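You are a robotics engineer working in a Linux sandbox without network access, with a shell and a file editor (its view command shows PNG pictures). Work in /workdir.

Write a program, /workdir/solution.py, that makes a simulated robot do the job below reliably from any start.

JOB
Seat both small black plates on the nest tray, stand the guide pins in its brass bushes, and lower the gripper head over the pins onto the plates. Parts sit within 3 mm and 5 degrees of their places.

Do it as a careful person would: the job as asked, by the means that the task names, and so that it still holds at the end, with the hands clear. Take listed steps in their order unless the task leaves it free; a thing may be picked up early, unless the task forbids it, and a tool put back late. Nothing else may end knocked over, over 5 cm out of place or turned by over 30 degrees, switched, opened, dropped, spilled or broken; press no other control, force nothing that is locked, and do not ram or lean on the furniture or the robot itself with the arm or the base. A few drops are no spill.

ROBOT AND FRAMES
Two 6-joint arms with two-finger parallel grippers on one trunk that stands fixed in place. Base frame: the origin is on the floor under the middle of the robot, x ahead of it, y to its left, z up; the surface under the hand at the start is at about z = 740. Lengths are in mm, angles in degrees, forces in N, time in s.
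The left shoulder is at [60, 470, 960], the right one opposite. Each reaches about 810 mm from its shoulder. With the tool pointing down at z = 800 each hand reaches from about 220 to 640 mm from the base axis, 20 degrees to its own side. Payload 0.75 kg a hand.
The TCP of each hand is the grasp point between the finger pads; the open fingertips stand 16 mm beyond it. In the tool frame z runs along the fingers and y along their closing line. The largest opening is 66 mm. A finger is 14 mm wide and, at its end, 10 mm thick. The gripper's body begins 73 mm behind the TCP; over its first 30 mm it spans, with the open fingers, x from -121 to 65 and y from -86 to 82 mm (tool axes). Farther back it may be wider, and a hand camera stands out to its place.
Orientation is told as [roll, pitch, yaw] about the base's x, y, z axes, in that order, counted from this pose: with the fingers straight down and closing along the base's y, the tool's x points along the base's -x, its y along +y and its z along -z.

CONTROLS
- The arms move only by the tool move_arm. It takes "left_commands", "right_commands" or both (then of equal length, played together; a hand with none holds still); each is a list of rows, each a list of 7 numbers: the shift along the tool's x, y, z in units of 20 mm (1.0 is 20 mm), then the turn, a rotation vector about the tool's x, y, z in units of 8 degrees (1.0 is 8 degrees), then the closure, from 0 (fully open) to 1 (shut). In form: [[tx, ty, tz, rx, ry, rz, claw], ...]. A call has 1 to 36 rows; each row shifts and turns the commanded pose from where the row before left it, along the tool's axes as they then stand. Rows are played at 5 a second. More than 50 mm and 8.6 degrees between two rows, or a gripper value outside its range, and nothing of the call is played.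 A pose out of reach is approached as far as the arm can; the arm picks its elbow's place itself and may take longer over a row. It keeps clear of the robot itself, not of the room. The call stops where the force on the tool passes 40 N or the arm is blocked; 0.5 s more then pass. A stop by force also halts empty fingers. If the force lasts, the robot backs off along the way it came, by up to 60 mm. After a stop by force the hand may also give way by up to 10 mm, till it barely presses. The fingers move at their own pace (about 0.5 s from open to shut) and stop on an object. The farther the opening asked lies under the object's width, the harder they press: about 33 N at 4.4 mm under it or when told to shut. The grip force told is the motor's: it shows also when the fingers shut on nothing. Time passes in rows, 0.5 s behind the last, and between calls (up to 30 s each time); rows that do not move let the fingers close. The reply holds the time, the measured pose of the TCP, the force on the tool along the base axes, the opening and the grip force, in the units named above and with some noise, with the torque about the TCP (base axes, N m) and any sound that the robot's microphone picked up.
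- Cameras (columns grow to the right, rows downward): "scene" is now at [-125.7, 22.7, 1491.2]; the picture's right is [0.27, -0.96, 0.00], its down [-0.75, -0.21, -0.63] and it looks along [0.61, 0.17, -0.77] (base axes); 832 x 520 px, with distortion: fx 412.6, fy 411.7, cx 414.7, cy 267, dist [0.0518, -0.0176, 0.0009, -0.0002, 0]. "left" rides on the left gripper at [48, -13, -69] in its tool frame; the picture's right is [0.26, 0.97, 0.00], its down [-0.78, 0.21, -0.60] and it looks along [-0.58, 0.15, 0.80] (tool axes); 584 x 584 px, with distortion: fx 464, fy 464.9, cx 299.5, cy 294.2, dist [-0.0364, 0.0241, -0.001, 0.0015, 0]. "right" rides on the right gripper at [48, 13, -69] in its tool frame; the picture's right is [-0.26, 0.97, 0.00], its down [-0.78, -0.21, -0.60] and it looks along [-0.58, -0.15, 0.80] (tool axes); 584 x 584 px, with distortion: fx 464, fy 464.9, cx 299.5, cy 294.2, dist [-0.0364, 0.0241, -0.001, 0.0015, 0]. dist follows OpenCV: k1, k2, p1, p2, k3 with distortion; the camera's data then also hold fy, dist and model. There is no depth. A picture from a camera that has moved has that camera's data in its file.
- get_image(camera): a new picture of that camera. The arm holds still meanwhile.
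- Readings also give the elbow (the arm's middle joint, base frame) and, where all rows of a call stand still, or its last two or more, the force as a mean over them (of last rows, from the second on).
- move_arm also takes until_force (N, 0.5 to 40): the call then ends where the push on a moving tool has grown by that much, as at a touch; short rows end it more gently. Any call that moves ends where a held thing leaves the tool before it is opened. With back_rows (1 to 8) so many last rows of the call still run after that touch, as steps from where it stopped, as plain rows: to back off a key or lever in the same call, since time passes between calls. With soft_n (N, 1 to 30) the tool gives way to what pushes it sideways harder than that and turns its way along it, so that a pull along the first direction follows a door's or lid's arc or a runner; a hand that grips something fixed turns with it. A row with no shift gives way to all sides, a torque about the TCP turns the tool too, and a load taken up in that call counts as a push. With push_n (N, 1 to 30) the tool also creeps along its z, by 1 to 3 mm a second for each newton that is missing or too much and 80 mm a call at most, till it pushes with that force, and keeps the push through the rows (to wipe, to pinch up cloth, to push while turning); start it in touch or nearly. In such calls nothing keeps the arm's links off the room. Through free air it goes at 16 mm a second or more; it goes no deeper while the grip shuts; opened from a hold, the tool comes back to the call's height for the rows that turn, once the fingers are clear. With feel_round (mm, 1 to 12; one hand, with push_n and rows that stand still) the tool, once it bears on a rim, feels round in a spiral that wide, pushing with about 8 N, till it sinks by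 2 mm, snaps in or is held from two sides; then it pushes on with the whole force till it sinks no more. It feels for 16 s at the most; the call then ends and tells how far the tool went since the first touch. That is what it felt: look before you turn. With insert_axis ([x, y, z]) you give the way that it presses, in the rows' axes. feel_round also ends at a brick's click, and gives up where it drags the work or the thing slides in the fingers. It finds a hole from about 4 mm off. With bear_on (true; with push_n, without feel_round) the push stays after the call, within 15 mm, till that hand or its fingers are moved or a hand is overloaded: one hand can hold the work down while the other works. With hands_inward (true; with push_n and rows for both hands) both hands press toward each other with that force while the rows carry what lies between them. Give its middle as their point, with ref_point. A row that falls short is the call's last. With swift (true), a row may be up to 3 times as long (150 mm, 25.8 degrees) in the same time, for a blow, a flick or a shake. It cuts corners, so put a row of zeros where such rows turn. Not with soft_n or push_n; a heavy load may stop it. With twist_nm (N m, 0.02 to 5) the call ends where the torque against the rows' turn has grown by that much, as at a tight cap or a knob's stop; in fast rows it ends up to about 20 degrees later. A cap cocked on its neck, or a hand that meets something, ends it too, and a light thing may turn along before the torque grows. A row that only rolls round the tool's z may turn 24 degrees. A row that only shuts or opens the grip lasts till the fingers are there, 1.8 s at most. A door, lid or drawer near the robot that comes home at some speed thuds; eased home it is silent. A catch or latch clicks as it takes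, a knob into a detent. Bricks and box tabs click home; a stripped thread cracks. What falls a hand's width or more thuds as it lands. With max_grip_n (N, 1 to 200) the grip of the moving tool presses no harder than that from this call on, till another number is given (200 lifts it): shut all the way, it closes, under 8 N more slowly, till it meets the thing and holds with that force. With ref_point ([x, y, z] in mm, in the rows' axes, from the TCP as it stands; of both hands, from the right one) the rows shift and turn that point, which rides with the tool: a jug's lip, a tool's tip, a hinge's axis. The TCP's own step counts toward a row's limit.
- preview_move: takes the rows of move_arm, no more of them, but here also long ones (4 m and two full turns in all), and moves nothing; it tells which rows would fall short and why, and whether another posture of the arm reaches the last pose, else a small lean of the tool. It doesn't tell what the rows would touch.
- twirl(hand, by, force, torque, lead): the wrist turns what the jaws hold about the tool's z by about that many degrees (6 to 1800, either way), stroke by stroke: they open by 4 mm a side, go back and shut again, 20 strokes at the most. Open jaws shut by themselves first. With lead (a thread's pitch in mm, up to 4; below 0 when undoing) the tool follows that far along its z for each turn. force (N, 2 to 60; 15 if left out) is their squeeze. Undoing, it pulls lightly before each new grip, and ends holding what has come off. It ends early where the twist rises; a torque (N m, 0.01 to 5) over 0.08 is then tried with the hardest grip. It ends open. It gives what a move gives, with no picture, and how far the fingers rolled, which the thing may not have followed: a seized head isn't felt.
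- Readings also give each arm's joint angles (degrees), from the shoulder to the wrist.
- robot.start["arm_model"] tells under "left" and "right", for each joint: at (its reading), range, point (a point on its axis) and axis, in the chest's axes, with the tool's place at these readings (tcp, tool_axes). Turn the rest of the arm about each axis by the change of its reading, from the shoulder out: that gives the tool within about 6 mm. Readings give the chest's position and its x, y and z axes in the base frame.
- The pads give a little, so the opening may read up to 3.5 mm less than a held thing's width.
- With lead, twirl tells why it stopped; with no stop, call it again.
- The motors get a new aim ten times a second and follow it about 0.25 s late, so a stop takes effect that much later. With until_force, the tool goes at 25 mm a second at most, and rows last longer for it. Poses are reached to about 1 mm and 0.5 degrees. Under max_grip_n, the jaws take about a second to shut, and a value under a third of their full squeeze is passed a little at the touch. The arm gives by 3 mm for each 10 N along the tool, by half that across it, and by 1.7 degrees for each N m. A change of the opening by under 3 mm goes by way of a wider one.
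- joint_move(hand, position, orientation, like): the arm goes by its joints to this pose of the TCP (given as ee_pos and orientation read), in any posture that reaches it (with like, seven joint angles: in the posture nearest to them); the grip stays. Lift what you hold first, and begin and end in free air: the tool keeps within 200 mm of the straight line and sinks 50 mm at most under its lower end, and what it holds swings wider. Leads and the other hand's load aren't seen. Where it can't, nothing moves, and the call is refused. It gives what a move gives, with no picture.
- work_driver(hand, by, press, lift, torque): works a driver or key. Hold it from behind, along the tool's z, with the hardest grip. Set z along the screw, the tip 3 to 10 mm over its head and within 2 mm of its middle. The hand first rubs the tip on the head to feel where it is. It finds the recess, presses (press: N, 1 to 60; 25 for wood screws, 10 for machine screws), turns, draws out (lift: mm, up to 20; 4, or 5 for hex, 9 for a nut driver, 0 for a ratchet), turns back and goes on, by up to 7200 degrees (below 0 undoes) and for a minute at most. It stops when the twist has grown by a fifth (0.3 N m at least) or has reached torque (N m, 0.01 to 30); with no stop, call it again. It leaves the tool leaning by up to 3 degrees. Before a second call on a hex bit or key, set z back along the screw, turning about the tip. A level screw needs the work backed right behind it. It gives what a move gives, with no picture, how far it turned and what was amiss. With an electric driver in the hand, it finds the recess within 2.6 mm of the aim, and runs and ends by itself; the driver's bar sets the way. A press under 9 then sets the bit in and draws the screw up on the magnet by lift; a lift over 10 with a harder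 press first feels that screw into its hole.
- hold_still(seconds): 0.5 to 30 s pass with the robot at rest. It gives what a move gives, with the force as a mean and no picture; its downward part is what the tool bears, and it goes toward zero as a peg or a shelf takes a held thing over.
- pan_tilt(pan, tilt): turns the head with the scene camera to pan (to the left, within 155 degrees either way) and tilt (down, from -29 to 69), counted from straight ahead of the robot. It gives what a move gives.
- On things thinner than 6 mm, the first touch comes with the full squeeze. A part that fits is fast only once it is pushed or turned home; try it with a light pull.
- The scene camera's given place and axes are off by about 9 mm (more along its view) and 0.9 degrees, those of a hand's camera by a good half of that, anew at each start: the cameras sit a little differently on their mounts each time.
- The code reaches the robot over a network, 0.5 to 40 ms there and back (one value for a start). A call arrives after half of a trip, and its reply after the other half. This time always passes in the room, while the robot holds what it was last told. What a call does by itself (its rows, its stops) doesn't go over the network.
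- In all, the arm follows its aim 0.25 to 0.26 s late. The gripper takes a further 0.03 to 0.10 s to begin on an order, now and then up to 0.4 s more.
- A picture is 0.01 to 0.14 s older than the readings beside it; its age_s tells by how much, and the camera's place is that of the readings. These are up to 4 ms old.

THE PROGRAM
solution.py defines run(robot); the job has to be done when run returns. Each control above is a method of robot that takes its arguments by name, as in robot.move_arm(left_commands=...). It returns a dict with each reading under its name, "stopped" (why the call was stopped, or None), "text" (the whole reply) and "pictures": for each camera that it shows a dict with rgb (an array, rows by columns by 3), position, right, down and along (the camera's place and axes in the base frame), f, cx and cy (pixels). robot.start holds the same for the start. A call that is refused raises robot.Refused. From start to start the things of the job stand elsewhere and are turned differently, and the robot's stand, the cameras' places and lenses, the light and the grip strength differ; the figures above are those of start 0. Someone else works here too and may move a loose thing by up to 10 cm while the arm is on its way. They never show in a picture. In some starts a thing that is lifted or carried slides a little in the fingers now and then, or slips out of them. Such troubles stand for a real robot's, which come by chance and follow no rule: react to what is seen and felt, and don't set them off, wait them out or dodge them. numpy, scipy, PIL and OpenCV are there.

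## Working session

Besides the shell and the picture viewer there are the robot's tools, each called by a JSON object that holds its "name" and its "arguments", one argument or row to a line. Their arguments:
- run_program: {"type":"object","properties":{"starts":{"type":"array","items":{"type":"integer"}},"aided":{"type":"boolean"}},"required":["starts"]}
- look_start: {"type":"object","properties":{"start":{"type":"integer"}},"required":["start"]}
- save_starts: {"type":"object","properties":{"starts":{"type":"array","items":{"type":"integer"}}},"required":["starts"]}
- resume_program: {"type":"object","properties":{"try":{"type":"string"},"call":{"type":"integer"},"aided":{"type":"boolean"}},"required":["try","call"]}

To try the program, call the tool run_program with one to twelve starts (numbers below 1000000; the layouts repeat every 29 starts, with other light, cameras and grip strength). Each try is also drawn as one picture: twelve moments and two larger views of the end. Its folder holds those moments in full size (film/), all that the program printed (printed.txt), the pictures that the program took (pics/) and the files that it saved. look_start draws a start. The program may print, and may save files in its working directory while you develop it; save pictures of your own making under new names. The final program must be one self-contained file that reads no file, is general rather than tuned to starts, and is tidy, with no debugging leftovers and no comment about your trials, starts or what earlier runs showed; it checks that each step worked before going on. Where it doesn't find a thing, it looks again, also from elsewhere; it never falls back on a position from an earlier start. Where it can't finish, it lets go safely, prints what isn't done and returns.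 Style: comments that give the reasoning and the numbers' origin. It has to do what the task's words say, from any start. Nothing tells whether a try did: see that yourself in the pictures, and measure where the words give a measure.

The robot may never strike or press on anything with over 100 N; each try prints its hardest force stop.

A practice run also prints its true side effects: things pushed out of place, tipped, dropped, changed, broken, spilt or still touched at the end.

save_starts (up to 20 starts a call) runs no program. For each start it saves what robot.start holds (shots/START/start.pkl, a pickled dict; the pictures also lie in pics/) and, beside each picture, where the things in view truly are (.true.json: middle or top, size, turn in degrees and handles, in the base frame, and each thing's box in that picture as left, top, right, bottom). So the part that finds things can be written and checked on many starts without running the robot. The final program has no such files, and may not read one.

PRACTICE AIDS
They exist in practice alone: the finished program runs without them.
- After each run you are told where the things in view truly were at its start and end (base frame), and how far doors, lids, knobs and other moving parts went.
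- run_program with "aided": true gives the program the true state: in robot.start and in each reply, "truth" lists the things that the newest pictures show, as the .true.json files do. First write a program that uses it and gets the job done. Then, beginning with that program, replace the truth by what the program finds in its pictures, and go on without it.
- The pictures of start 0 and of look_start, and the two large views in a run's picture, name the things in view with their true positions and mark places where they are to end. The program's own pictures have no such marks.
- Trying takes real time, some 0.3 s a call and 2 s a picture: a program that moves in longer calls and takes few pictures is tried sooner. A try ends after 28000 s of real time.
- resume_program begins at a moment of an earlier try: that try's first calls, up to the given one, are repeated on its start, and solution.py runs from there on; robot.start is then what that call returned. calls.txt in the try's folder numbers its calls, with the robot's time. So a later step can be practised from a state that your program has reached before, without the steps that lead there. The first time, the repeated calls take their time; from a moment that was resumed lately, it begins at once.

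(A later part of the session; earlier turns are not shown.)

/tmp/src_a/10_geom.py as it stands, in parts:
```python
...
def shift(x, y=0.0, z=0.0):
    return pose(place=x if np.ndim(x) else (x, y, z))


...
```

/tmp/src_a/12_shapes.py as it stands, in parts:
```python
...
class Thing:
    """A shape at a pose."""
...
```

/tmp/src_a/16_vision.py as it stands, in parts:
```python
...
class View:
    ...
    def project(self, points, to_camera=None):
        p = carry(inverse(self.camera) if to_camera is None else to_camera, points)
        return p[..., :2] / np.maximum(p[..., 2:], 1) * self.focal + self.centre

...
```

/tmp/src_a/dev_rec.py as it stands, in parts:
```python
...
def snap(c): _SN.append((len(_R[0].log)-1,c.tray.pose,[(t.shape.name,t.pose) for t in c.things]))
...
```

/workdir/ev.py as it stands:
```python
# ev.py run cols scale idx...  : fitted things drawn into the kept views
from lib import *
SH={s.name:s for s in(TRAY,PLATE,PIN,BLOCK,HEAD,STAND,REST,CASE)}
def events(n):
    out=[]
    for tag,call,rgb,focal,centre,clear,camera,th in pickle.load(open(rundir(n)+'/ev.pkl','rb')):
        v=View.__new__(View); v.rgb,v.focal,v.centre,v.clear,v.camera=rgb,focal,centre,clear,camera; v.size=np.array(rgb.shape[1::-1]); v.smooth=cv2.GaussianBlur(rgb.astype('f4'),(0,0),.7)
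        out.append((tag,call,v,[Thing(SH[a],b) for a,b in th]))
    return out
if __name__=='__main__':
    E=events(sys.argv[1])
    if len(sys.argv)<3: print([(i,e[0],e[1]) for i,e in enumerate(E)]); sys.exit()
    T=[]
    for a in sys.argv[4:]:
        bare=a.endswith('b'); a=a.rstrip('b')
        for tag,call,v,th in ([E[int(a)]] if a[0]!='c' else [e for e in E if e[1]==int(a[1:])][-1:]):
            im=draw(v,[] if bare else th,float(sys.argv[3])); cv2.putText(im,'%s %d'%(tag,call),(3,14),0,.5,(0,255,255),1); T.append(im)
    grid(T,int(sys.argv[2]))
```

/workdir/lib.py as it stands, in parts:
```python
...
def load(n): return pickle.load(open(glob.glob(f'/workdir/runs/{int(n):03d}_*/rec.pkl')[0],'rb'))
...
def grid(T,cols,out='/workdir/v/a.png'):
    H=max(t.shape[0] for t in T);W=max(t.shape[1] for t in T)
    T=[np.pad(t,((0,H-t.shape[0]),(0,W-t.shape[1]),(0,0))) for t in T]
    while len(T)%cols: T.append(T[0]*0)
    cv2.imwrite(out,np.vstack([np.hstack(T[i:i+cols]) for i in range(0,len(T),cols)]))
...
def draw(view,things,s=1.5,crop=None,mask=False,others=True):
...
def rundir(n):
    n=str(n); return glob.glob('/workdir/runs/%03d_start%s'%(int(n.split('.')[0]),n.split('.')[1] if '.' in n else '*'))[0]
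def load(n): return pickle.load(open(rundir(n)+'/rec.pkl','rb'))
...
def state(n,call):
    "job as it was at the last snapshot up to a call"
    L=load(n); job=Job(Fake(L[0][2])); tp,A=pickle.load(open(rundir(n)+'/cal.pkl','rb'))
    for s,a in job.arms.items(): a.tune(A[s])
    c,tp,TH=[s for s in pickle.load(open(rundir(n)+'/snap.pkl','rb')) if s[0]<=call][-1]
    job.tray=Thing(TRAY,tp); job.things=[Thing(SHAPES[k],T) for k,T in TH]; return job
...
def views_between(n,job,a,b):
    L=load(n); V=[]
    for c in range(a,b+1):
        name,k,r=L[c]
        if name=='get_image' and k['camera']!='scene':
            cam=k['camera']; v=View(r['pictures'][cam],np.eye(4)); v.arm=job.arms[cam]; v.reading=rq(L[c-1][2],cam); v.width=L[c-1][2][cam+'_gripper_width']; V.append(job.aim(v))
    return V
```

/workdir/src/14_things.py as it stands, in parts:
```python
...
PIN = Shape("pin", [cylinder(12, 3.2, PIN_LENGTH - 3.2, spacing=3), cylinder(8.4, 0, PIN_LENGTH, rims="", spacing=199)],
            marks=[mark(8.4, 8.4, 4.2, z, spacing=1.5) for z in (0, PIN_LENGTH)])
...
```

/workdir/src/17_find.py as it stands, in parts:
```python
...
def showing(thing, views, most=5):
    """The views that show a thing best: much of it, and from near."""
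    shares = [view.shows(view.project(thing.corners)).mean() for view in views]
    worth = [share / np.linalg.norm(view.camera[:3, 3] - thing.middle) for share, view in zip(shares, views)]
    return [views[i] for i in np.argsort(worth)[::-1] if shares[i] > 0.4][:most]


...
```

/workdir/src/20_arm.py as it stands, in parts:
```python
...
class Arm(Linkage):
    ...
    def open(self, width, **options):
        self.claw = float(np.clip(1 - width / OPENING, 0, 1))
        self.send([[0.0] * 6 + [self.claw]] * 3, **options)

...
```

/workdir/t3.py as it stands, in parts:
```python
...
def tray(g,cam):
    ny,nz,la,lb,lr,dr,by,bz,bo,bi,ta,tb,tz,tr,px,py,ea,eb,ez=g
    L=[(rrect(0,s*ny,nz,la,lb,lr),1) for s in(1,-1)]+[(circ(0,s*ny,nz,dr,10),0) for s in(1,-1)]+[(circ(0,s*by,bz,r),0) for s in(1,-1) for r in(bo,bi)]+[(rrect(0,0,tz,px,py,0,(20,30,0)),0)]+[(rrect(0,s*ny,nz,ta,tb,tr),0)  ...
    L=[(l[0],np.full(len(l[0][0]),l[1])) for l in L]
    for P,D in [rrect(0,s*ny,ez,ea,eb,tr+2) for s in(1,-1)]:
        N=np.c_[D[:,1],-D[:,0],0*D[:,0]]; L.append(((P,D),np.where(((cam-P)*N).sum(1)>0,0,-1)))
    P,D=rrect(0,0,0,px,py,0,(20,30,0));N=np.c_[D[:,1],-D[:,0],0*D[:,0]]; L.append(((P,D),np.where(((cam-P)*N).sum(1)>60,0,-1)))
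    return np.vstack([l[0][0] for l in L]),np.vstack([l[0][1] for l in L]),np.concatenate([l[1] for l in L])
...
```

{"name": "run_program", "arguments": {
  "starts": [30,32,35,41,46],
  "aided": true
}}

```text
start 30: the program ran to its end; ended at 416 s after 165 calls; force stops 0; side effects: none; picture: runs/038_start30/film.png
truly, at the start (base frame, mm): small black plate middle [440.0, 177.0, 744.0], turned -21.0 degrees; guide pin middle [285.0, -30.0, 792.0], turned -71.0 degrees; small black plate middle [500.0, -63.0, 758.0], turned -162.0 degrees; guide pin middle [333.0, -14.0, 792.0], turned -71.0 degrees; gripper head middle [615.0, 159.0, 793.0], turned -90.0 degrees; red plug middle [392.0, 352.0, 746.0], turned -90.0 degrees; blue plug middle [324.0, 352.0, 746.0], turned -90.0 degrees; nest tray middle [315.0, 140.0, 757.0], turned -90.0 degrees; pin block middle [309.0, -22.0, 752.0], turned -71.0 degrees; yellow plug middle [256.0, 352.0, 746.0], turned -90.0 degrees; red plug middle [426.0, 442.0, 746.0], turned -90.0 degrees; blue plug middle [358.0, 442.0, 746.0], turned -90.0 degrees; yellow plug middle [290.0, 442.0, 746.0], turned -90.0 degrees; case middle [320.0, -205.0, 748.0], turned -87.0 degrees; parking stand middle [589.0, 102.0, 761.0], turned -99.0 degrees; ribbed rest middle [467.0, -36.0, 748.0], turned -80.0 degrees
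truly, at the end (base frame, mm): small black plate middle [440.0, 177.0, 744.0], turned -21.0 degrees; guide pin middle [278.0, -144.0, 746.0], turned 81.0 degrees; small black plate middle [500.0, -63.0, 758.0], turned -162.0 degrees; guide pin middle [439.0, 240.0, 746.0], turned -85.0 degrees; gripper head middle [615.0, 159.0, 793.0], turned -90.0 degrees; case middle [320.0, -206.0, 748.0], turned -87.0 degrees; pin block middle [309.0, -21.0, 752.0], turned -72.0 degrees; blue plug middle [358.0, 442.0, 746.0], turned -90.0 degrees; yellow plug middle [290.0, 442.0, 746.0], turned -90.0 degrees; red plug middle [426.0, 442.0, 746.0], turned -90.0 degrees; case middle [440.0, -205.0, 748.0], turned -92.0 degrees; blue plug middle [324.0, 352.0, 746.0], turned -90.0 degrees; red plug middle [392.0, 352.0, 746.0], turned -90.0 degrees; yellow plug middle [256.0, 352.0, 746.0], turned -90.0 degrees; valve panel middle [535.0, 540.0, 763.0], turned -90.0 degrees; ribbed rest middle [467.0, -36.0, 748.0], turned -80.0 degrees
truly, parts that move: brown mailer front wall turns from 90 (shut) to 0 (open) degrees: 0 at the start, 0 to 0 on the way, 0 at the end; brown mailer back wall turns from 90 (shut) to 0 (open) degrees: -0 at the start, -0 to -0 on the way, -0 at the end; brown mailer right front ear turns from 90 (shut) to 0 (open) degrees: -0 at the start, -0 to -0 on the way, -0 at the end; brown mailer right outer wall turns from 90 (shut) to 0 (open) degrees: -0 at the start, -0 to -0 on the way, -0 at the end; brown mailer left front ear turns from 90 (shut) to 0 (open) degrees: -0 at the start, -0 to -0 on the way, -0 at the end; brown mailer left outer wall turns from 90 (shut) to 0 (open) degrees: -0 at the start, -0 to -0 on the way, -0 at the end; brown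 mailer right back ear turns from 90 (shut) to 0 (open) degrees: 0 at the start, 0 to 0 on the way, 0 at the end; brown mailer right wall top turns from 90 (shut) to 0 (open) degrees: -0 at the start, -0 to -0 on the way, -0 at the end
calls 166 pics 43 cpu 104

start 32: the program ran to its end; ended at 423 s after 167 calls; force stops 0; side effects: none; picture: runs/038_start32/film.png
truly, at the start (base frame, mm): small black plate middle [510.0, 149.0, 752.0], turned -179.0 degrees; guide pin middle [337.0, 27.0, 792.0], turned -79.0 degrees; small black plate middle [504.0, -91.0, 752.0], turned -113.0 degrees; guide pin middle [386.0, 37.0, 792.0], turned -79.0 degrees; gripper head middle [606.0, 98.0, 793.0], turned -78.0 degrees; nest tray middle [365.0, 190.0, 757.0], turned -90.0 degrees; pin block middle [362.0, 32.0, 752.0], turned -79.0 degrees; case middle [484.0, -197.0, 748.0], turned -55.0 degrees; brown mailer left inner wall middle [403.0, -289.0, 741.0], turned to -0.0 degrees (shut 90.0, open 0.0); ribbed rest middle [499.0, 54.0, 748.0], turned -88.0 degrees; blue plug middle [374.0, 401.0, 746.0], turned -90.0 degrees; yellow plug middle [306.0, 401.0, 746.0], turned -90.0 degrees; red plug middle [442.0, 401.0, 746.0], turned -90.0 degrees; brown mailer left wall top middle [403.0, -320.0, 741.0], turned to -0.0 degrees (shut 90.0, open 0.0); parking stand middle [598.0, 152.0, 761.0], turned -78.0 degrees; brown mailer left outer wall middle [403.0, -352.0, 741.0], turned to -0.0 degrees (shut 90.0, open 0.0)
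truly, at the end (base frame, mm): small black plate middle [510.0, 149.0, 752.0], turned -179.0 degrees; guide pin middle [262.0, 63.0, 746.0], turned -170.0 degrees; small black plate middle [504.0, -91.0, 752.0], turned -113.0 degrees; guide pin middle [380.0, 221.0, 818.0], turned -79.0 degrees; gripper head middle [606.0, 98.0, 793.0], turned -78.0 degrees; yellow plug middle [340.0, 491.0, 746.0], turned -90.0 degrees; blue plug middle [408.0, 491.0, 746.0], turned -90.0 degrees; yellow plug middle [306.0, 401.0, 746.0], turned -90.0 degrees; blue plug middle [374.0, 401.0, 746.0], turned -90.0 degrees; pin block middle [360.0, 34.0, 752.0], turned -79.0 degrees; red plug middle [476.0, 491.0, 746.0], turned -90.0 degrees; red plug middle [442.0, 401.0, 746.0], turned -90.0 degrees; case middle [484.0, -197.0, 748.0], turned -55.0 degrees; ribbed rest middle [499.0, 54.0, 748.0], turned -88.0 degrees; brown mailer left inner wall middle [403.0, -289.0, 741.0], turned to -0.0 degrees (shut 90.0, open 0.0); valve panel middle [585.0, 590.0, 763.0], turned -90.0 degrees
truly, parts that move: brown mailer left inner wall turns from 90 (shut) to 0 (open) degrees: -0 at the start, -0 to -0 on the way, -0 at the end; brown mailer left wall top turns from 90 (shut) to 0 (open) degrees: -0 at the start, -0 to -0 on the way, -0 at the end; brown mailer left outer wall turns from 90 (shut) to 0 (open) degrees: -0 at the start, -0 to -0 on the way, -0 at the end; brown mailer right front ear turns from 90 (shut) to 0 (open) degrees: -0 at the start, -0 to -0 on the way, -0 at the end; brown mailer front wall turns from 90 (shut) to 0 (open) degrees: 0 at the start, 0 to 0 on the way, 0 at the end; brown mailer right outer wall turns from 90 (shut) to 0 (open) degrees: -0 at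 the start, -0 to -0 on the way, -0 at the end; brown mailer right wall top turns from 90 (shut) to 0 (open) degrees: -0 at the start, -0 to -0 on the way, -0 at the end; brown mailer right inner wall turns from 90 (shut) to 0 (open) degrees: -0 at the start, -0 to -0 on the way, -0 at the end
calls 168 pics 43 cpu 119

start 35: the program ran to its end; ended at 446 s after 172 calls; force stops 0; side effects: none; picture: runs/038_start35/film.png
truly, at the start (base frame, mm): small black plate middle [343.0, -209.0, 753.0], turned 0.0 degrees; guide pin middle [326.0, -83.0, 792.0], turned -85.0 degrees; small black plate middle [530.0, -160.0, 744.0], turned 102.0 degrees; guide pin middle [376.0, -78.0, 792.0], turned -85.0 degrees; gripper head middle [535.0, 187.0, 785.0], turned -112.0 degrees; pin block middle [351.0, -81.0, 752.0], turned -85.0 degrees; case middle [337.0, -289.0, 748.0], turned -70.0 degrees; nest tray middle [365.0, 90.0, 757.0], turned -90.0 degrees; case middle [490.0, -255.0, 748.0], turned -92.0 degrees; ribbed rest middle [505.0, -35.0, 748.0], turned -90.0 degrees; brown mailer left inner wall middle [403.0, -389.0, 741.0], turned to -0.0 degrees (shut 90.0, open 0.0); brown mailer left wall top middle [403.0, -420.0, 741.0], turned to -0.0 degrees (shut 90.0, open 0.0); blue plug middle [374.0, 302.0, 746.0], turned -90.0 degrees; yellow plug middle [306.0, 302.0, 746.0], turned -90.0 degrees; brown mailer left outer wall middle [403.0, -452.0, 741.0], turned to -0.0 degrees (shut 90.0, open 0.0); red plug middle [442.0, 302.0, 746.0], turned -90.0 degrees
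truly, at the end (base frame, mm): small black plate middle [343.0, -209.0, 753.0], turned 0.0 degrees; guide pin middle [462.0, 31.0, 746.0], turned -1.0 degrees; small black plate middle [530.0, -160.0, 744.0], turned 102.0 degrees; guide pin middle [386.0, -24.0, 787.0], turned -86.0 degrees; gripper head middle [535.0, 187.0, 785.0], turned -112.0 degrees; pin block middle [351.0, -80.0, 752.0], turned -86.0 degrees; case middle [337.0, -289.0, 748.0], turned -70.0 degrees; yellow plug middle [340.0, 392.0, 746.0], turned -90.0 degrees; blue plug middle [408.0, 392.0, 746.0], turned -90.0 degrees; case middle [490.0, -255.0, 748.0], turned -92.0 degrees; red plug middle [476.0, 392.0, 746.0], turned -90.0 degrees; ribbed rest middle [507.0, -36.0, 748.0], turned -92.0 degrees; yellow plug middle [306.0, 302.0, 746.0], turned -90.0 degrees; blue plug middle [374.0, 302.0, 746.0], turned -90.0 degrees; brown mailer left inner wall middle [403.0, -389.0, 741.0], turned to -0.0 degrees (shut 90.0, open 0.0); valve panel middle [585.0, 490.0, 763.0], turned -90.0 degrees
truly, parts that move: brown mailer left inner wall turns from 90 (shut) to 0 (open) degrees: -0 at the start, -0 to -0 on the way, -0 at the end; brown mailer left wall top turns from 90 (shut) to 0 (open) degrees: -0 at the start, -0 to -0 on the way, -0 at the end; brown mailer left outer wall turns from 90 (shut) to 0 (open) degrees: -0 at the start, -0 to -0 on the way, -0 at the end; brown mailer front wall turns from 90 (shut) to 0 (open) degrees: 0 at the start, 0 to 0 on the way, 0 at the end; brown mailer left front ear turns from 90 (shut) to 0 (open) degrees: -0 at the start, -0 to -0 on the way, -0 at the end; brown mailer right front ear turns from 90 (shut) to 0 (open) degrees: -0 at the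 start, -0 to -0 on the way, -0 at the end; brown mailer back wall turns from 90 (shut) to 0 (open) degrees: -0 at the start, -0 to -0 on the way, -0 at the end; brown mailer left back ear turns from 90 (shut) to 0 (open) degrees: 0 at the start, 0 to 0 on the way, 0 at the end
calls 173 pics 43 cpu 123

start 41: the program ran to its end; ended at 420 s after 164 calls; force stops 0; side effects: none; picture: runs/038_start41/film.png
truly, at the start (base frame, mm): small black plate middle [466.0, 229.0, 757.0], turned -5.0 degrees; guide pin middle [320.0, 29.0, 792.0], turned -111.0 degrees; small black plate middle [331.0, -86.0, 753.0], turned 39.0 degrees; guide pin middle [367.0, 11.0, 792.0], turned -111.0 degrees; gripper head middle [682.0, 225.0, 788.0], turned 123.0 degrees; nest tray middle [365.0, 190.0, 757.0], turned -90.0 degrees; blue plug middle [374.0, 401.0, 746.0], turned -90.0 degrees; red plug middle [442.0, 401.0, 746.0], turned -90.0 degrees; pin block middle [343.0, 20.0, 752.0], turned -111.0 degrees; yellow plug middle [306.0, 401.0, 746.0], turned -90.0 degrees; ribbed rest middle [495.0, 171.0, 748.0], turned -91.0 degrees; case middle [355.0, -161.0, 748.0], turned -96.0 degrees; blue plug middle [408.0, 491.0, 746.0], turned -90.0 degrees; yellow plug middle [340.0, 491.0, 746.0], turned -90.0 degrees; parking stand middle [622.0, 241.0, 761.0], turned -103.0 degrees; red plug middle [476.0, 491.0, 746.0], turned -90.0 degrees
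truly, at the end (base frame, mm): small black plate middle [466.0, 229.0, 757.0], turned -5.0 degrees; guide pin middle [310.0, 79.0, 746.0], turned -109.0 degrees; small black plate middle [331.0, -86.0, 753.0], turned 39.0 degrees; guide pin middle [430.0, 51.0, 787.0], turned -111.0 degrees; gripper head middle [682.0, 225.0, 788.0], turned 123.0 degrees; yellow plug middle [340.0, 491.0, 746.0], turned -90.0 degrees; case middle [355.0, -161.0, 748.0], turned -96.0 degrees; blue plug middle [408.0, 491.0, 746.0], turned -90.0 degrees; pin block middle [342.0, 21.0, 752.0], turned -110.0 degrees; yellow plug middle [306.0, 401.0, 746.0], turned -90.0 degrees; blue plug middle [374.0, 401.0, 746.0], turned -90.0 degrees; red plug middle [476.0, 491.0, 746.0], turned -90.0 degrees; red plug middle [442.0, 401.0, 746.0], turned -90.0 degrees; case middle [490.0, -155.0, 748.0], turned -92.0 degrees; brown mailer left inner wall middle [403.0, -289.0, 741.0], turned to -0.0 degrees (shut 90.0, open 0.0); valve panel middle [585.0, 590.0, 763.0], turned -90.0 degrees
truly, parts that move: brown mailer left inner wall turns from 90 (shut) to 0 (open) degrees: -0 at the start, -0 to -0 on the way, -0 at the end; brown mailer right front ear turns from 90 (shut) to 0 (open) degrees: -0 at the start, -0 to -0 on the way, -0 at the end; brown mailer front wall turns from 90 (shut) to 0 (open) degrees: 0 at the start, 0 to 0 on the way, 0 at the end; brown mailer right outer wall turns from 90 (shut) to 0 (open) degrees: -0 at the start, -0 to -0 on the way, -0 at the end; brown mailer right wall top turns from 90 (shut) to 0 (open) degrees: -0 at the start, -0 to -0 on the way, -0 at the end; brown mailer right inner wall turns from 90 (shut) to 0 (open) degrees: -0 at the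 start, -0 to -0 on the way, -0 at the end; brown mailer left front ear turns from 90 (shut) to 0 (open) degrees: -0 at the start, -0 to -0 on the way, -0 at the end; brown mailer right back ear turns from 90 (shut) to 0 (open) degrees: 0 at the start, 0 to 0 on the way, 0 at the end
calls 165 pics 43 cpu 175

start 46: the program ran to its end; ended at 422 s after 170 calls; force stops 0; side effects: none; picture: runs/038_start46/film.png
truly, at the start (base frame, mm): small black plate middle [463.0, 161.0, 744.0], turned 146.0 degrees; guide pin middle [307.0, -12.0, 792.0], turned -91.0 degrees; small black plate middle [434.0, -105.0, 744.0], turned 54.0 degrees; guide pin middle [357.0, -13.0, 792.0], turned -91.0 degrees; gripper head middle [660.0, 159.0, 785.0], turned 57.0 degrees; nest tray middle [315.0, 140.0, 757.0], turned -90.0 degrees; pin block middle [332.0, -13.0, 752.0], turned -91.0 degrees; case middle [320.0, -205.0, 748.0], turned -87.0 degrees; red plug middle [392.0, 351.0, 746.0], turned -90.0 degrees; parking stand middle [555.0, 145.0, 761.0], turned -90.0 degrees; blue plug middle [324.0, 351.0, 746.0], turned -90.0 degrees; case middle [440.0, -205.0, 748.0], turned -92.0 degrees; ribbed rest middle [455.0, 15.0, 748.0], turned -90.0 degrees; yellow plug middle [256.0, 351.0, 746.0], turned -90.0 degrees; blue plug middle [358.0, 441.0, 746.0], turned -90.0 degrees; red plug middle [426.0, 441.0, 746.0], turned -90.0 degrees
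truly, at the end (base frame, mm): small black plate middle [463.0, 161.0, 744.0], turned 146.0 degrees; guide pin middle [324.0, -1.0, 771.0], turned 178.0 degrees; small black plate middle [434.0, -105.0, 744.0], turned 54.0 degrees; guide pin middle [365.0, 24.0, 767.0], turned -170.0 degrees; gripper head middle [660.0, 159.0, 785.0], turned 57.0 degrees; case middle [320.0, -205.0, 748.0], turned -87.0 degrees; blue plug middle [358.0, 441.0, 746.0], turned -90.0 degrees; yellow plug middle [290.0, 441.0, 746.0], turned -90.0 degrees; pin block middle [332.0, -18.0, 752.0], turned -87.0 degrees; red plug middle [426.0, 441.0, 746.0], turned -90.0 degrees; blue plug middle [324.0, 351.0, 746.0], turned -90.0 degrees; case middle [440.0, -205.0, 748.0], turned -92.0 degrees; red plug middle [392.0, 351.0, 746.0], turned -90.0 degrees; yellow plug middle [256.0, 351.0, 746.0], turned -90.0 degrees; valve panel middle [535.0, 540.0, 763.0], turned -90.0 degrees; brown mailer left inner wall middle [353.0, -339.0, 741.0], turned to -0.0 degrees (shut 90.0, open 0.0)
truly, parts that move: brown mailer front wall turns from 90 (shut) to 0 (open) degrees: 0 at the start, 0 to 0 on the way, 0 at the end; brown mailer back wall turns from 90 (shut) to 0 (open) degrees: -0 at the start, -0 to -0 on the way, -0 at the end; brown mailer right front ear turns from 90 (shut) to 0 (open) degrees: -0 at the start, -0 to -0 on the way, -0 at the end; brown mailer left front ear turns from 90 (shut) to 0 (open) degrees: -0 at the start, -0 to -0 on the way, -0 at the end; brown mailer right outer wall turns from 90 (shut) to 0 (open) degrees: -0 at the start, -0 to -0 on the way, -0 at the end; brown mailer left outer wall turns from 90 (shut) to 0 (open) degrees: -0 at the start,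 -0 to -0 on the way, -0 at the end; brown mailer right back ear turns from 90 (shut) to 0 (open) degrees: 0 at the start, 0 to 0 on the way, 0 at the end; brown mailer left back ear turns from 90 (shut) to 0 (open) degrees: 0 at the start, 0 to 0 on the way, 0 at the end
calls 171 pics 43 cpu 111
```

```bash
cd /workdir && cat > t86.py <<'E'
from ev import *
def data(n):
    L=load(n); job=state(n,9999)
    if n.startswith('38'): a=pickle.load(open(rundir(n)+'/snap.pkl','rb'))[-1][0]; b=len(L)-1
    else: a,b={'35.28':(300,351),'34.28':(227,351)}[n]; job=state(n,a)
    V=views_between(n,job,a,b); tr={}
    for c in range(a,b+1):
        for t in (L[c][2].get('truth',[]) if L[c][0]=='get_image' else []):
            if t['name'].startswith('guide pin') : tr[t['name'],tuple(np.round(np.array(t['centre'])/15))]=t
    t0=[t for t in L[0][2]['truth'] if t['name']=='nest tray'] or [t for l in L for t in l[2].get('truth',[]) if t['name']=='nest tray']
    off=(job.tray.middle-t0[0]['centre'])*(1,1,0)
    return job,V,[(np.array(t['centre'])+off,t['tilt']) for t in tr.values()]
NS=['38.30','38.32','38.35','38.41','38.46','35.28','34.28']
if __name__=='__main__':
    I=[]
    for n in NS:
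        job,V,tr=data(n); print(n,len(V),tr)
        for c,tilt in tr[:2]:
            t=Thing(PIN,shift(c-PIN.middle))
            for v in showing(t,V,4)[::2]:
                u,w=v.project(c).astype(int); I.append(np.pad(draw(v,[],1),((100,100),(100,100),(0,0)))[w:w+200,u:u+200])
    grid(I,7)
E
python t86.py
```

```text
38.30 17 [(array([ 278.81, -146.35,  746.  ]), 90), (array([439.81, 237.65, 746.  ]), 90)]
38.32 17 [(array([262.96,  59.89, 746.  ]), 90), (array([380.96, 217.89, 818.  ]), 0)]
38.35 17 [(array([460.63,  31.96, 746.  ]), 90), (array([384.63, -23.04, 787.  ]), 0)]
38.41 17 [(array([310.63,  79.14, 746.  ]), 90), (array([430.63,  51.14, 787.  ]), 0)]
38.46 17 [(array([318.96,   2.38, 771.  ]), 90), (array([359.96,  27.38, 767.  ]), 80)]
35.28 14 [(array([408.69, -58.86, 746.  ]), 90), (array([368.69, 173.14, 801.  ]), 0)]
34.28 36 [(array([ 323.38, -144.02,  792.  ]), 0), (array([365.38, 226.98, 787.  ]), 0)]
```

View /workdir/v/a.png

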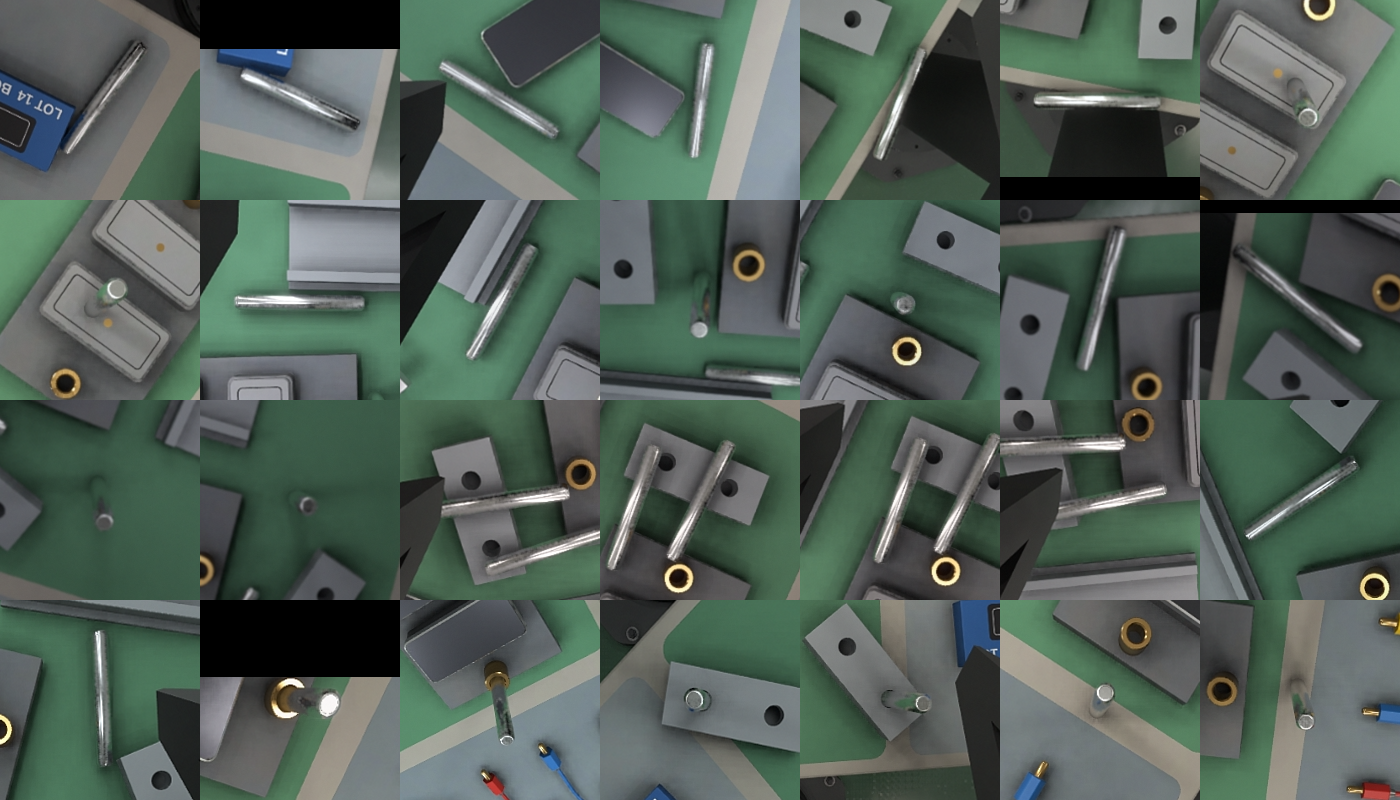

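```bash
cd /workdir && ls && wc src/*.py && cat build.sh
```

```text
T5.pkl
T5b.pkl
__pycache__
ba.pkl
base.py
build.sh
cal8.pkl
crop.py
dev.py
ev.py
exp_band.py
exp_close.py
exp_data.py
exp_drop.py
exp_feel.py
exp_fine.py
exp_first.py
exp_flip.py
exp_hand.py
exp_lift.py
exp_lying.py
exp_noise.py
exp_pins.py
exp_survey.py
exp_touch.py
fitshape.py
grid.py
kin.py
lg.sh
lib.py
mont.py
pics
pv.py
resume_tail.py
rs.sh
runs
shots
show.py
sight.pkl
smoke.py
solution.py
src
start0
sub.py
t1.py
t10.py
t11.py
t12.py
t13.py
t14.py
t15.py
t16.py
t17.py
t18.py
t19.py
t2.py
t20.py
t21.py
t22.py
t23.py
t24.py
t25.py
t26.py
t27.py
t28.py
t29.py
t3.py
t30.py
t31.py
t32.py
t33.py
t34.py
t35.py
t36.py
t37.py
t38.py
t39.py
t4.py
t40.py
t41.py
t42.py
t43.py
t44.py
t45.py
t46.py
t47.py
t48.py
t49.py
t5.py
t50.py
t51.py
t52.py
t53.py
t54.py
t55.py
t56.py
t57.py
t58.py
t59.py
t6.py
t60.py
t61.py
t62.py
t63.py
t64.py
t65.py
t66.py
t67.py
t68.py
t69.py
t7.py
t70.py
t71.py
t72.py
t73.py
t74.py
t75.py
t76.py
t77.py
t78.py
t8.py
t80.py
t81.py
t82.py
t83.py
t84.py
t85.py
t86.py
t9.py
top.py
truth.pkl
v
vis0.py
    96    313   2477 src/10_geom.py
   144    886   6779 src/12_shapes.py
    49    561   3430 src/14_things.py
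   256   1846  14648 src/16_vision.py
    68    583   3878 src/17_find.py
    50    417   2541 src/18_hand.py
    73    579   3938 src/19_linkage.py
   186   1170   9055 src/20_arm.py
   148   1082   8227 src/30_room.py
   223   2077  13437 src/35_plan.py
   249   1673  13814 src/40_cell.py
   379   2498  20909 src/50_job.py
    38    152   1956 src/dev_rec.py
  1959  13837 105089 total
#!/bin/bash
# build.sh [extra files]  -> solution.py with dev tail
cat src/[0-9]*.py "$@" src/dev_rec.py > solution.py
```

```bash
cd /workdir && cat src/10_geom.py src/12_shapes.py src/14_things.py
```

```text
import collections
import contextlib
import copy
import functools
import itertools
import math

import cv2
import numpy as np
from scipy.optimize import least_squares
from scipy.spatial import ConvexHull
from scipy.spatial.transform import Rotation

TABLE = 740.0  # height of the bench top, from the task
UP = np.array([0.0, 0.0, 1.0])


class GiveUp(Exception):
    """The job can't be finished."""


class Mishap(Exception):
    """A step went wrong in a way that a fresh look and another try may mend."""


# ---------------------------------------------------------------- poses (4x4, mm and degrees)

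def unit(v):
    return v / (np.linalg.norm(v, axis=-1, keepdims=True) + 1e-12)


def pose(rotation=np.eye(3), place=(0, 0, 0)):
    T = np.eye(4)
    T[:3, :3], T[:3, 3] = rotation, place
    return T


def shift(x, y=0.0, z=0.0):
    return pose(place=x if np.ndim(x) else (x, y, z))


def turn(x, y=0.0, z=0.0):
    """The pose of a rotation vector."""
    return pose(cv2.Rodrigues(np.radians(np.array(x if np.ndim(x) else (x, y, z), float)))[0])


def nudge(x):
    """The pose of six numbers: a shift and a rotation vector."""
    T = turn(x[3:6])
    T[:3, 3] = x[:3]
    return T


def numbers(T):
    """The inverse of nudge."""
    return np.r_[T[:3, 3], np.degrees(Rotation.from_matrix(T[:3, :3]).as_rotvec())]


def inverse(T):
    return pose(T[:3, :3].T, -T[:3, :3].T @ T[:3, 3])


def carry(T, points):
    return np.asarray(points, float) @ T[:3, :3].T + T[:3, 3]


def angle(a, b):
    return float(np.degrees(np.arccos(np.clip(unit(a) @ unit(b), -1, 1))))


def heading(v):
    return float(np.degrees(np.arctan2(v[1], v[0])))


def gap(A, B):
    """Distance and angle between two poses."""
    d = numbers(inverse(A) @ B)
    return np.linalg.norm(d[:3]), np.linalg.norm(d[3:])


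def aimed(T, axis):
    """T turned the shortest way, about its origin, so that its z runs along axis."""
    return pose(turn(unit(np.cross(T[:3, 2], axis)) * angle(T[:3, 2], axis))[:3, :3] @ T[:3, :3], T[:3, 3])


def tool_axes(azimuth, lean=0.0, roll=0.0):
    """Fingers down, then leaning toward azimuth; the hand camera is on the trailing side."""
    return turn(0, 0, azimuth) @ turn(0, -lean, 0) @ turn(roll, 0, 0) @ turn(0, 180, 0)


def about_z(a):
    return np.array([[math.cos(a), -math.sin(a), 0], [math.sin(a), math.cos(a), 0], [0, 0, 1]])


def about_y(a):
    return np.array([[math.cos(a), 0, math.sin(a)], [0, 1, 0], [-math.sin(a), 0, math.cos(a)]])


# ---------------------------------------------------------------- shapes

class Solid:
    """A convex body. Its planes tell what lies inside it and what it hides."""
    rims = ()

    def __init__(self, corners):
        self.corners = np.array(corners, float)
        self.planes = np.unique(ConvexHull(self.corners).equations.round(5), axis=0)

    def uprights(self, eye):
        return np.zeros((0, 3))

    def hides(self, eye, points, margin):
        """Whether the body, grown by margin, stands between the eye and each point."""
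        at_eye = self.planes[:, :3] @ eye + self.planes[:, 3] - margin
        rate = (points - eye) @ self.planes[:, :3].T + 1e-9
        crossing = -at_eye / rate
        enters = np.where(rate < 0, crossing, 0).max(1)
        return enters < np.where(rate > 0, crossing, 1).min(1, initial=1)


def outline(length, width, radius, spacing):
    """Points round a rectangle with rounded corners, and the direction of the line at each."""
    points, tangents = [], []
    for quarter in range(4):
        a, b = np.array((length, width)[::-1 if quarter % 2 else 1]) / 2
        count = int(np.ceil(2 * (b - radius) / spacing))
        side = [(a, ((i + 0.5) / count * 2 - 1) * (b - radius), np.pi / 2) for i in range(count)]
        count = max(int(np.ceil(radius * np.pi / 2 / spacing)), 3) if radius else 0
        arc = [(a - radius * (1 - np.cos(w)), b - radius * (1 - np.sin(w)), w + np.pi / 2)
               for w in (np.arange(count) + 0.5) / max(count, 1) * np.pi / 2]
        R = about_z(quarter * np.pi / 2)
        points += [R @ (x, y, 0) for x, y, _ in side + arc]
        tangents += [R @ (np.cos(w), np.sin(w), 0) for _, _, w in side + arc]
    return np.array(points), np.array(tangents)


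class Prism(Solid):
    """An upright box, rounded box or cylinder. rims says which of its bottom and top edges show."""

    def __init__(self, length, width, radius, bottom, top, x=0.0, y=0.0, rims="bottom top", spacing=5.0):
        self.radius = radius
        self.axes = np.array([(x + sx * (length / 2 - radius), y + sy * (width / 2 - radius), 0)
                              for sx, sy in ((1, 1), (-1, 1), (-1, -1), (1, -1))])
        arcs = [(axis, np.radians(90 * i + w)) for i, axis in enumerate(self.axes) for w in (0, 30, 60, 90)]
        super().__init__(np.unique([axis + (radius * np.cos(w), radius * np.sin(w), z)
                                    for axis, w in arcs for z in (bottom, top)], axis=0))
        points, tangents = outline(length, width, radius, spacing)
        self.rims = [(points + (x, y, z), tangents) for name, z in (("bottom", bottom), ("top", top)) if name in rims]
        count = int((top - bottom) / spacing + 0.3)
        self.heights = bottom + (np.arange(count) + 0.5) / max(count, 1) * (top - bottom)

    def uprights(self, eye):
        """Points on the upright edges: sharp corners, or where the line of sight grazes round ones."""
        feet = list(self.axes) if not self.radius else []
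        for quarter, axis in enumerate(self.axes if self.radius else []):
            away = (eye - axis)[:2]
            spread = np.degrees(np.arccos(min(self.radius / (np.linalg.norm(away) + 1e-6), 1)))
            for w in (heading(away) + spread, heading(away) - spread):
                if w % 360 // 90 == quarter:
                    feet.append(axis + about_z(np.radians(w)) @ (self.radius, 0, 0))
        return np.array([foot + UP * z for foot in feet for z in self.heights]).reshape(-1, 3)


def cylinder(diameter, bottom, top, x=0.0, y=0.0, **options):
    return Prism(diameter, diameter, diameter / 2, bottom, top, x, y, **options)


def mark(length, width, radius, z, x=0.0, y=0.0, spacing=5.0):
    """A level outline on a surface: a bore's mouth, a change of colour or a drawn line."""
    points, tangents = outline(length, width, radius, spacing)
    return points + (x, y, z), tangents


def segment(a, b, count):
    a, b = np.array(a, float), np.array(b, float)
    return np.linspace(a, b, count + 2)[1:-1], np.tile(unit(b - a), (count, 1))


def lattice(low, high, spacing):
    """Points that fill a box."""
    steps = [np.linspace(a, b, int(np.ceil(abs(b - a) / spacing)) + 1) for a, b in zip(low, high)]
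    return np.array(list(itertools.product(*steps)))


class Shape:
    """A thing as prisms, with further edges (marks), thin dark lines and blank points on it.

    From below it may look like another shape.
    """

    def __init__(self, name, solids, marks=(), lines=(), blank=np.zeros((0, 3)), underside=None):
        self.name, self.solids, self.blank, self.underside = name, solids, blank, underside
        curves = [rim for solid in solids for rim in solid.rims] + list(marks) + list(lines)
        self.points, self.tangents = (np.vstack(part) for part in zip(*curves))
        self.is_line = np.arange(len(self.points)) >= len(self.points) - sum(len(p) for p, _ in lines)
        self.corners = np.vstack([solid.corners for solid in solids])
        self.middle = (self.corners.min(0) + self.corners.max(0)) / 2
        self.cloud = np.vstack([lattice(solid.corners.min(0), solid.corners.max(0), 9) for solid in solids])

    def distance(self, points):
        """About how far the nearest of these points is from the shape."""
        return min((points @ solid.planes[:, :3].T + solid.planes[:, 3]).max(1).min() for solid in self.solids)

    def hides(self, eye, points, margin):
        return np.any([solid.hides(eye, points, margin) for solid in self.solids], axis=0)

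    def facing(self, eye):
        return self.underside if self.underside and eye[2] < 0 else self

    def edges(self, eye):
        """The edge points that can be seen from eye, their directions, and which are on lines."""
        uprights = np.vstack([solid.uprights(eye) for solid in self.solids])
        points = np.vstack([self.points, uprights])
        tangents = np.vstack([self.tangents, np.tile(UP, (len(uprights), 1))])
        seen = ~self.hides(eye, points, -0.25)
        return points[seen], tangents[seen], np.r_[self.is_line, np.zeros(len(uprights), bool)][seen]


class Thing:
    """A shape at a pose."""

    def __init__(self, shape, T, score=0.0, support=0):
        self.shape, self.pose = shape, T
        self.score, self.support = score, support  # the share of its edge points that pictures bore out, of how many

    @property
    def middle(self):
        return carry(self.pose, self.shape.middle)

    @property
    def corners(self):
        return carry(self.pose, self.shape.corners)

    @property
    def cloud(self):
        return carry(self.pose, self.shape.cloud)

    def hides(self, eye, points, margin):
        back = inverse(self.pose)
        return self.shape.hides(carry(back, eye), carry(back, points), margin)


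# The things of the job, measured in pictures from several sides. Each stands on its z = 0.
NEST_Y, BUSH_Y, BUSH_TOP = 32.0, 84.0, 34.0
TRAY = Shape(
    "tray",
    [Prism(114.5, 199.2, 0, 0, 13.5, rims="top", spacing=8)]
    + [Prism(89, 43.5, 5, 13.5, 28, y=y, rims="", spacing=99) for y in (-NEST_Y, NEST_Y)]
    + [Prism(85, 38.8, 4, 28, 31.3, y=y, rims="top") for y in (-NEST_Y, NEST_Y)]
    + [cylinder(20.2, 13.5, BUSH_TOP, y=y, rims="top", spacing=3) for y in (-BUSH_Y, BUSH_Y)],
    marks=[mark(5.8, 5.8, 2.9, 31.3, y=y) for y in (-NEST_Y, NEST_Y)]
    + [mark(13.6, 13.6, 6.8, BUSH_TOP, y=y) for y in (-BUSH_Y, BUSH_Y)],
    lines=[mark(75, 29, 3.5, 31.3, y=y) for y in (-NEST_Y, NEST_Y)])

# Black glass with a bright bevel, and hollow within a flat rim below. The sides mirror what is round them,
# so their far edge doesn't show.
PLATE = Shape(
    "plate", [Prism(92.3, 46.2, 6, 0, 6.8, rims="top", spacing=4), Prism(89.8, 43.6, 4.8, 6.8, 8, rims="top", spacing=4)],
    blank=lattice((-40, -17, 8), (40, 17, 8), 3),
    underside=Shape("plate", [Prism(92.3, 46.2, 6, 0, 6.8, rims="bottom", spacing=3)], [mark(87.3, 41.2, 3.5, 0, spacing=9)],
                    blank=lattice((-36, -13, 3), (36, 13, 3), 3)))
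FLIP = shift(0, 0, 8) @ turn(180, 0, 0)  # turns a plate over in its own place
PIN_LENGTH = 94.0
PIN_SLIDE = 44.0  # so much of it stands out behind the pads, so it can slide as far and still be held
# Both ends taper over 3 mm. They tell where along its axis the pin is, so they get many points.
PIN = Shape("pin", [cylinder(12, 3.2, PIN_LENGTH - 3.2, spacing=3), cylinder(8.4, 0, PIN_LENGTH, rims="", spacing=199)],
            marks=[mark(8.4, 8.4, 4.2, z, spacing=1.5) for z in (0, PIN_LENGTH)])
BLOCK = Shape("pin block", [Prism(100, 40, 0, 0, 25)])
HOLES = [shift(x, 0, 5) for x in (-25, 25)]  # where the pins stand in it
# A beam with a bush at each end, two cups bolted under it, and a block with a knob on top.
BEAM_Z, GRIP_Z = 34.0, 61.0  # the beam's underside, and the block's middle
HEAD = Shape(
    "head",
    [Prism(196, 29.8, 0, BEAM_Z, 41.7, spacing=6), Prism(43.8, 39.8, 0, 41.7, 79.8), cylinder(33.7, 79.8, 90.8, rims="top")]
    + [cylinder(21, 41.7, 53.6, x, rims="top", spacing=3) for x in (-BUSH_Y, BUSH_Y)]
    + [cylinder(21.6, 0, 2.5, x, rims="bottom", spacing=3) for x in (-NEST_Y, NEST_Y)]
    + [cylinder(12, 2.5, 47, x, rims="", spacing=99) for x in (-NEST_Y, NEST_Y)]
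    + [cylinder(6, 47, 53, x, rims="", spacing=99) for x in (-NEST_Y, NEST_Y)],
    marks=[mark(14.7, 14.7, 7.35, 53.6, x) for x in (-BUSH_Y, BUSH_Y)]
    + [mark(15.7, 15.7, 7.85, BEAM_Z, x) for x in (-BUSH_Y, BUSH_Y)])
# Other loose things on the bench, which the hands have to miss.
STAND = Shape("stand", [Prism(140, 48, 0, 0, 5, rims="top")] + [Prism(16, 40, 0, 5, 42, x, rims="top") for x in (-58, 58)])
REST = Shape("rest", [Prism(150, 75, 0, 0, 4, rims="top")] + [Prism(150, 7.6, 0, 4, 16, y=y, rims="top") for y in (-28, 28)])
CASE = Shape("case", [Prism(98, 52, 0, 0, 16)])
# Where the parts belong in the tray's frame, in the order of the job.
# A plate is hollow and drops over its nest's boss onto the ledge; a pin stands on the tray's base.
PLACES = {PLATE: [shift(0, y, 28) for y in (NEST_Y, -NEST_Y)], PIN: [shift(0, y, 13.5) for y in (BUSH_Y, -BUSH_Y)],
          HEAD: [shift(0, 0, 36) @ turn(0, 0, 90)]}
WEIGHTS = {PLATE: 0.05, PIN: 0.08, HEAD: 0.44}  # kg, from the force readings
```

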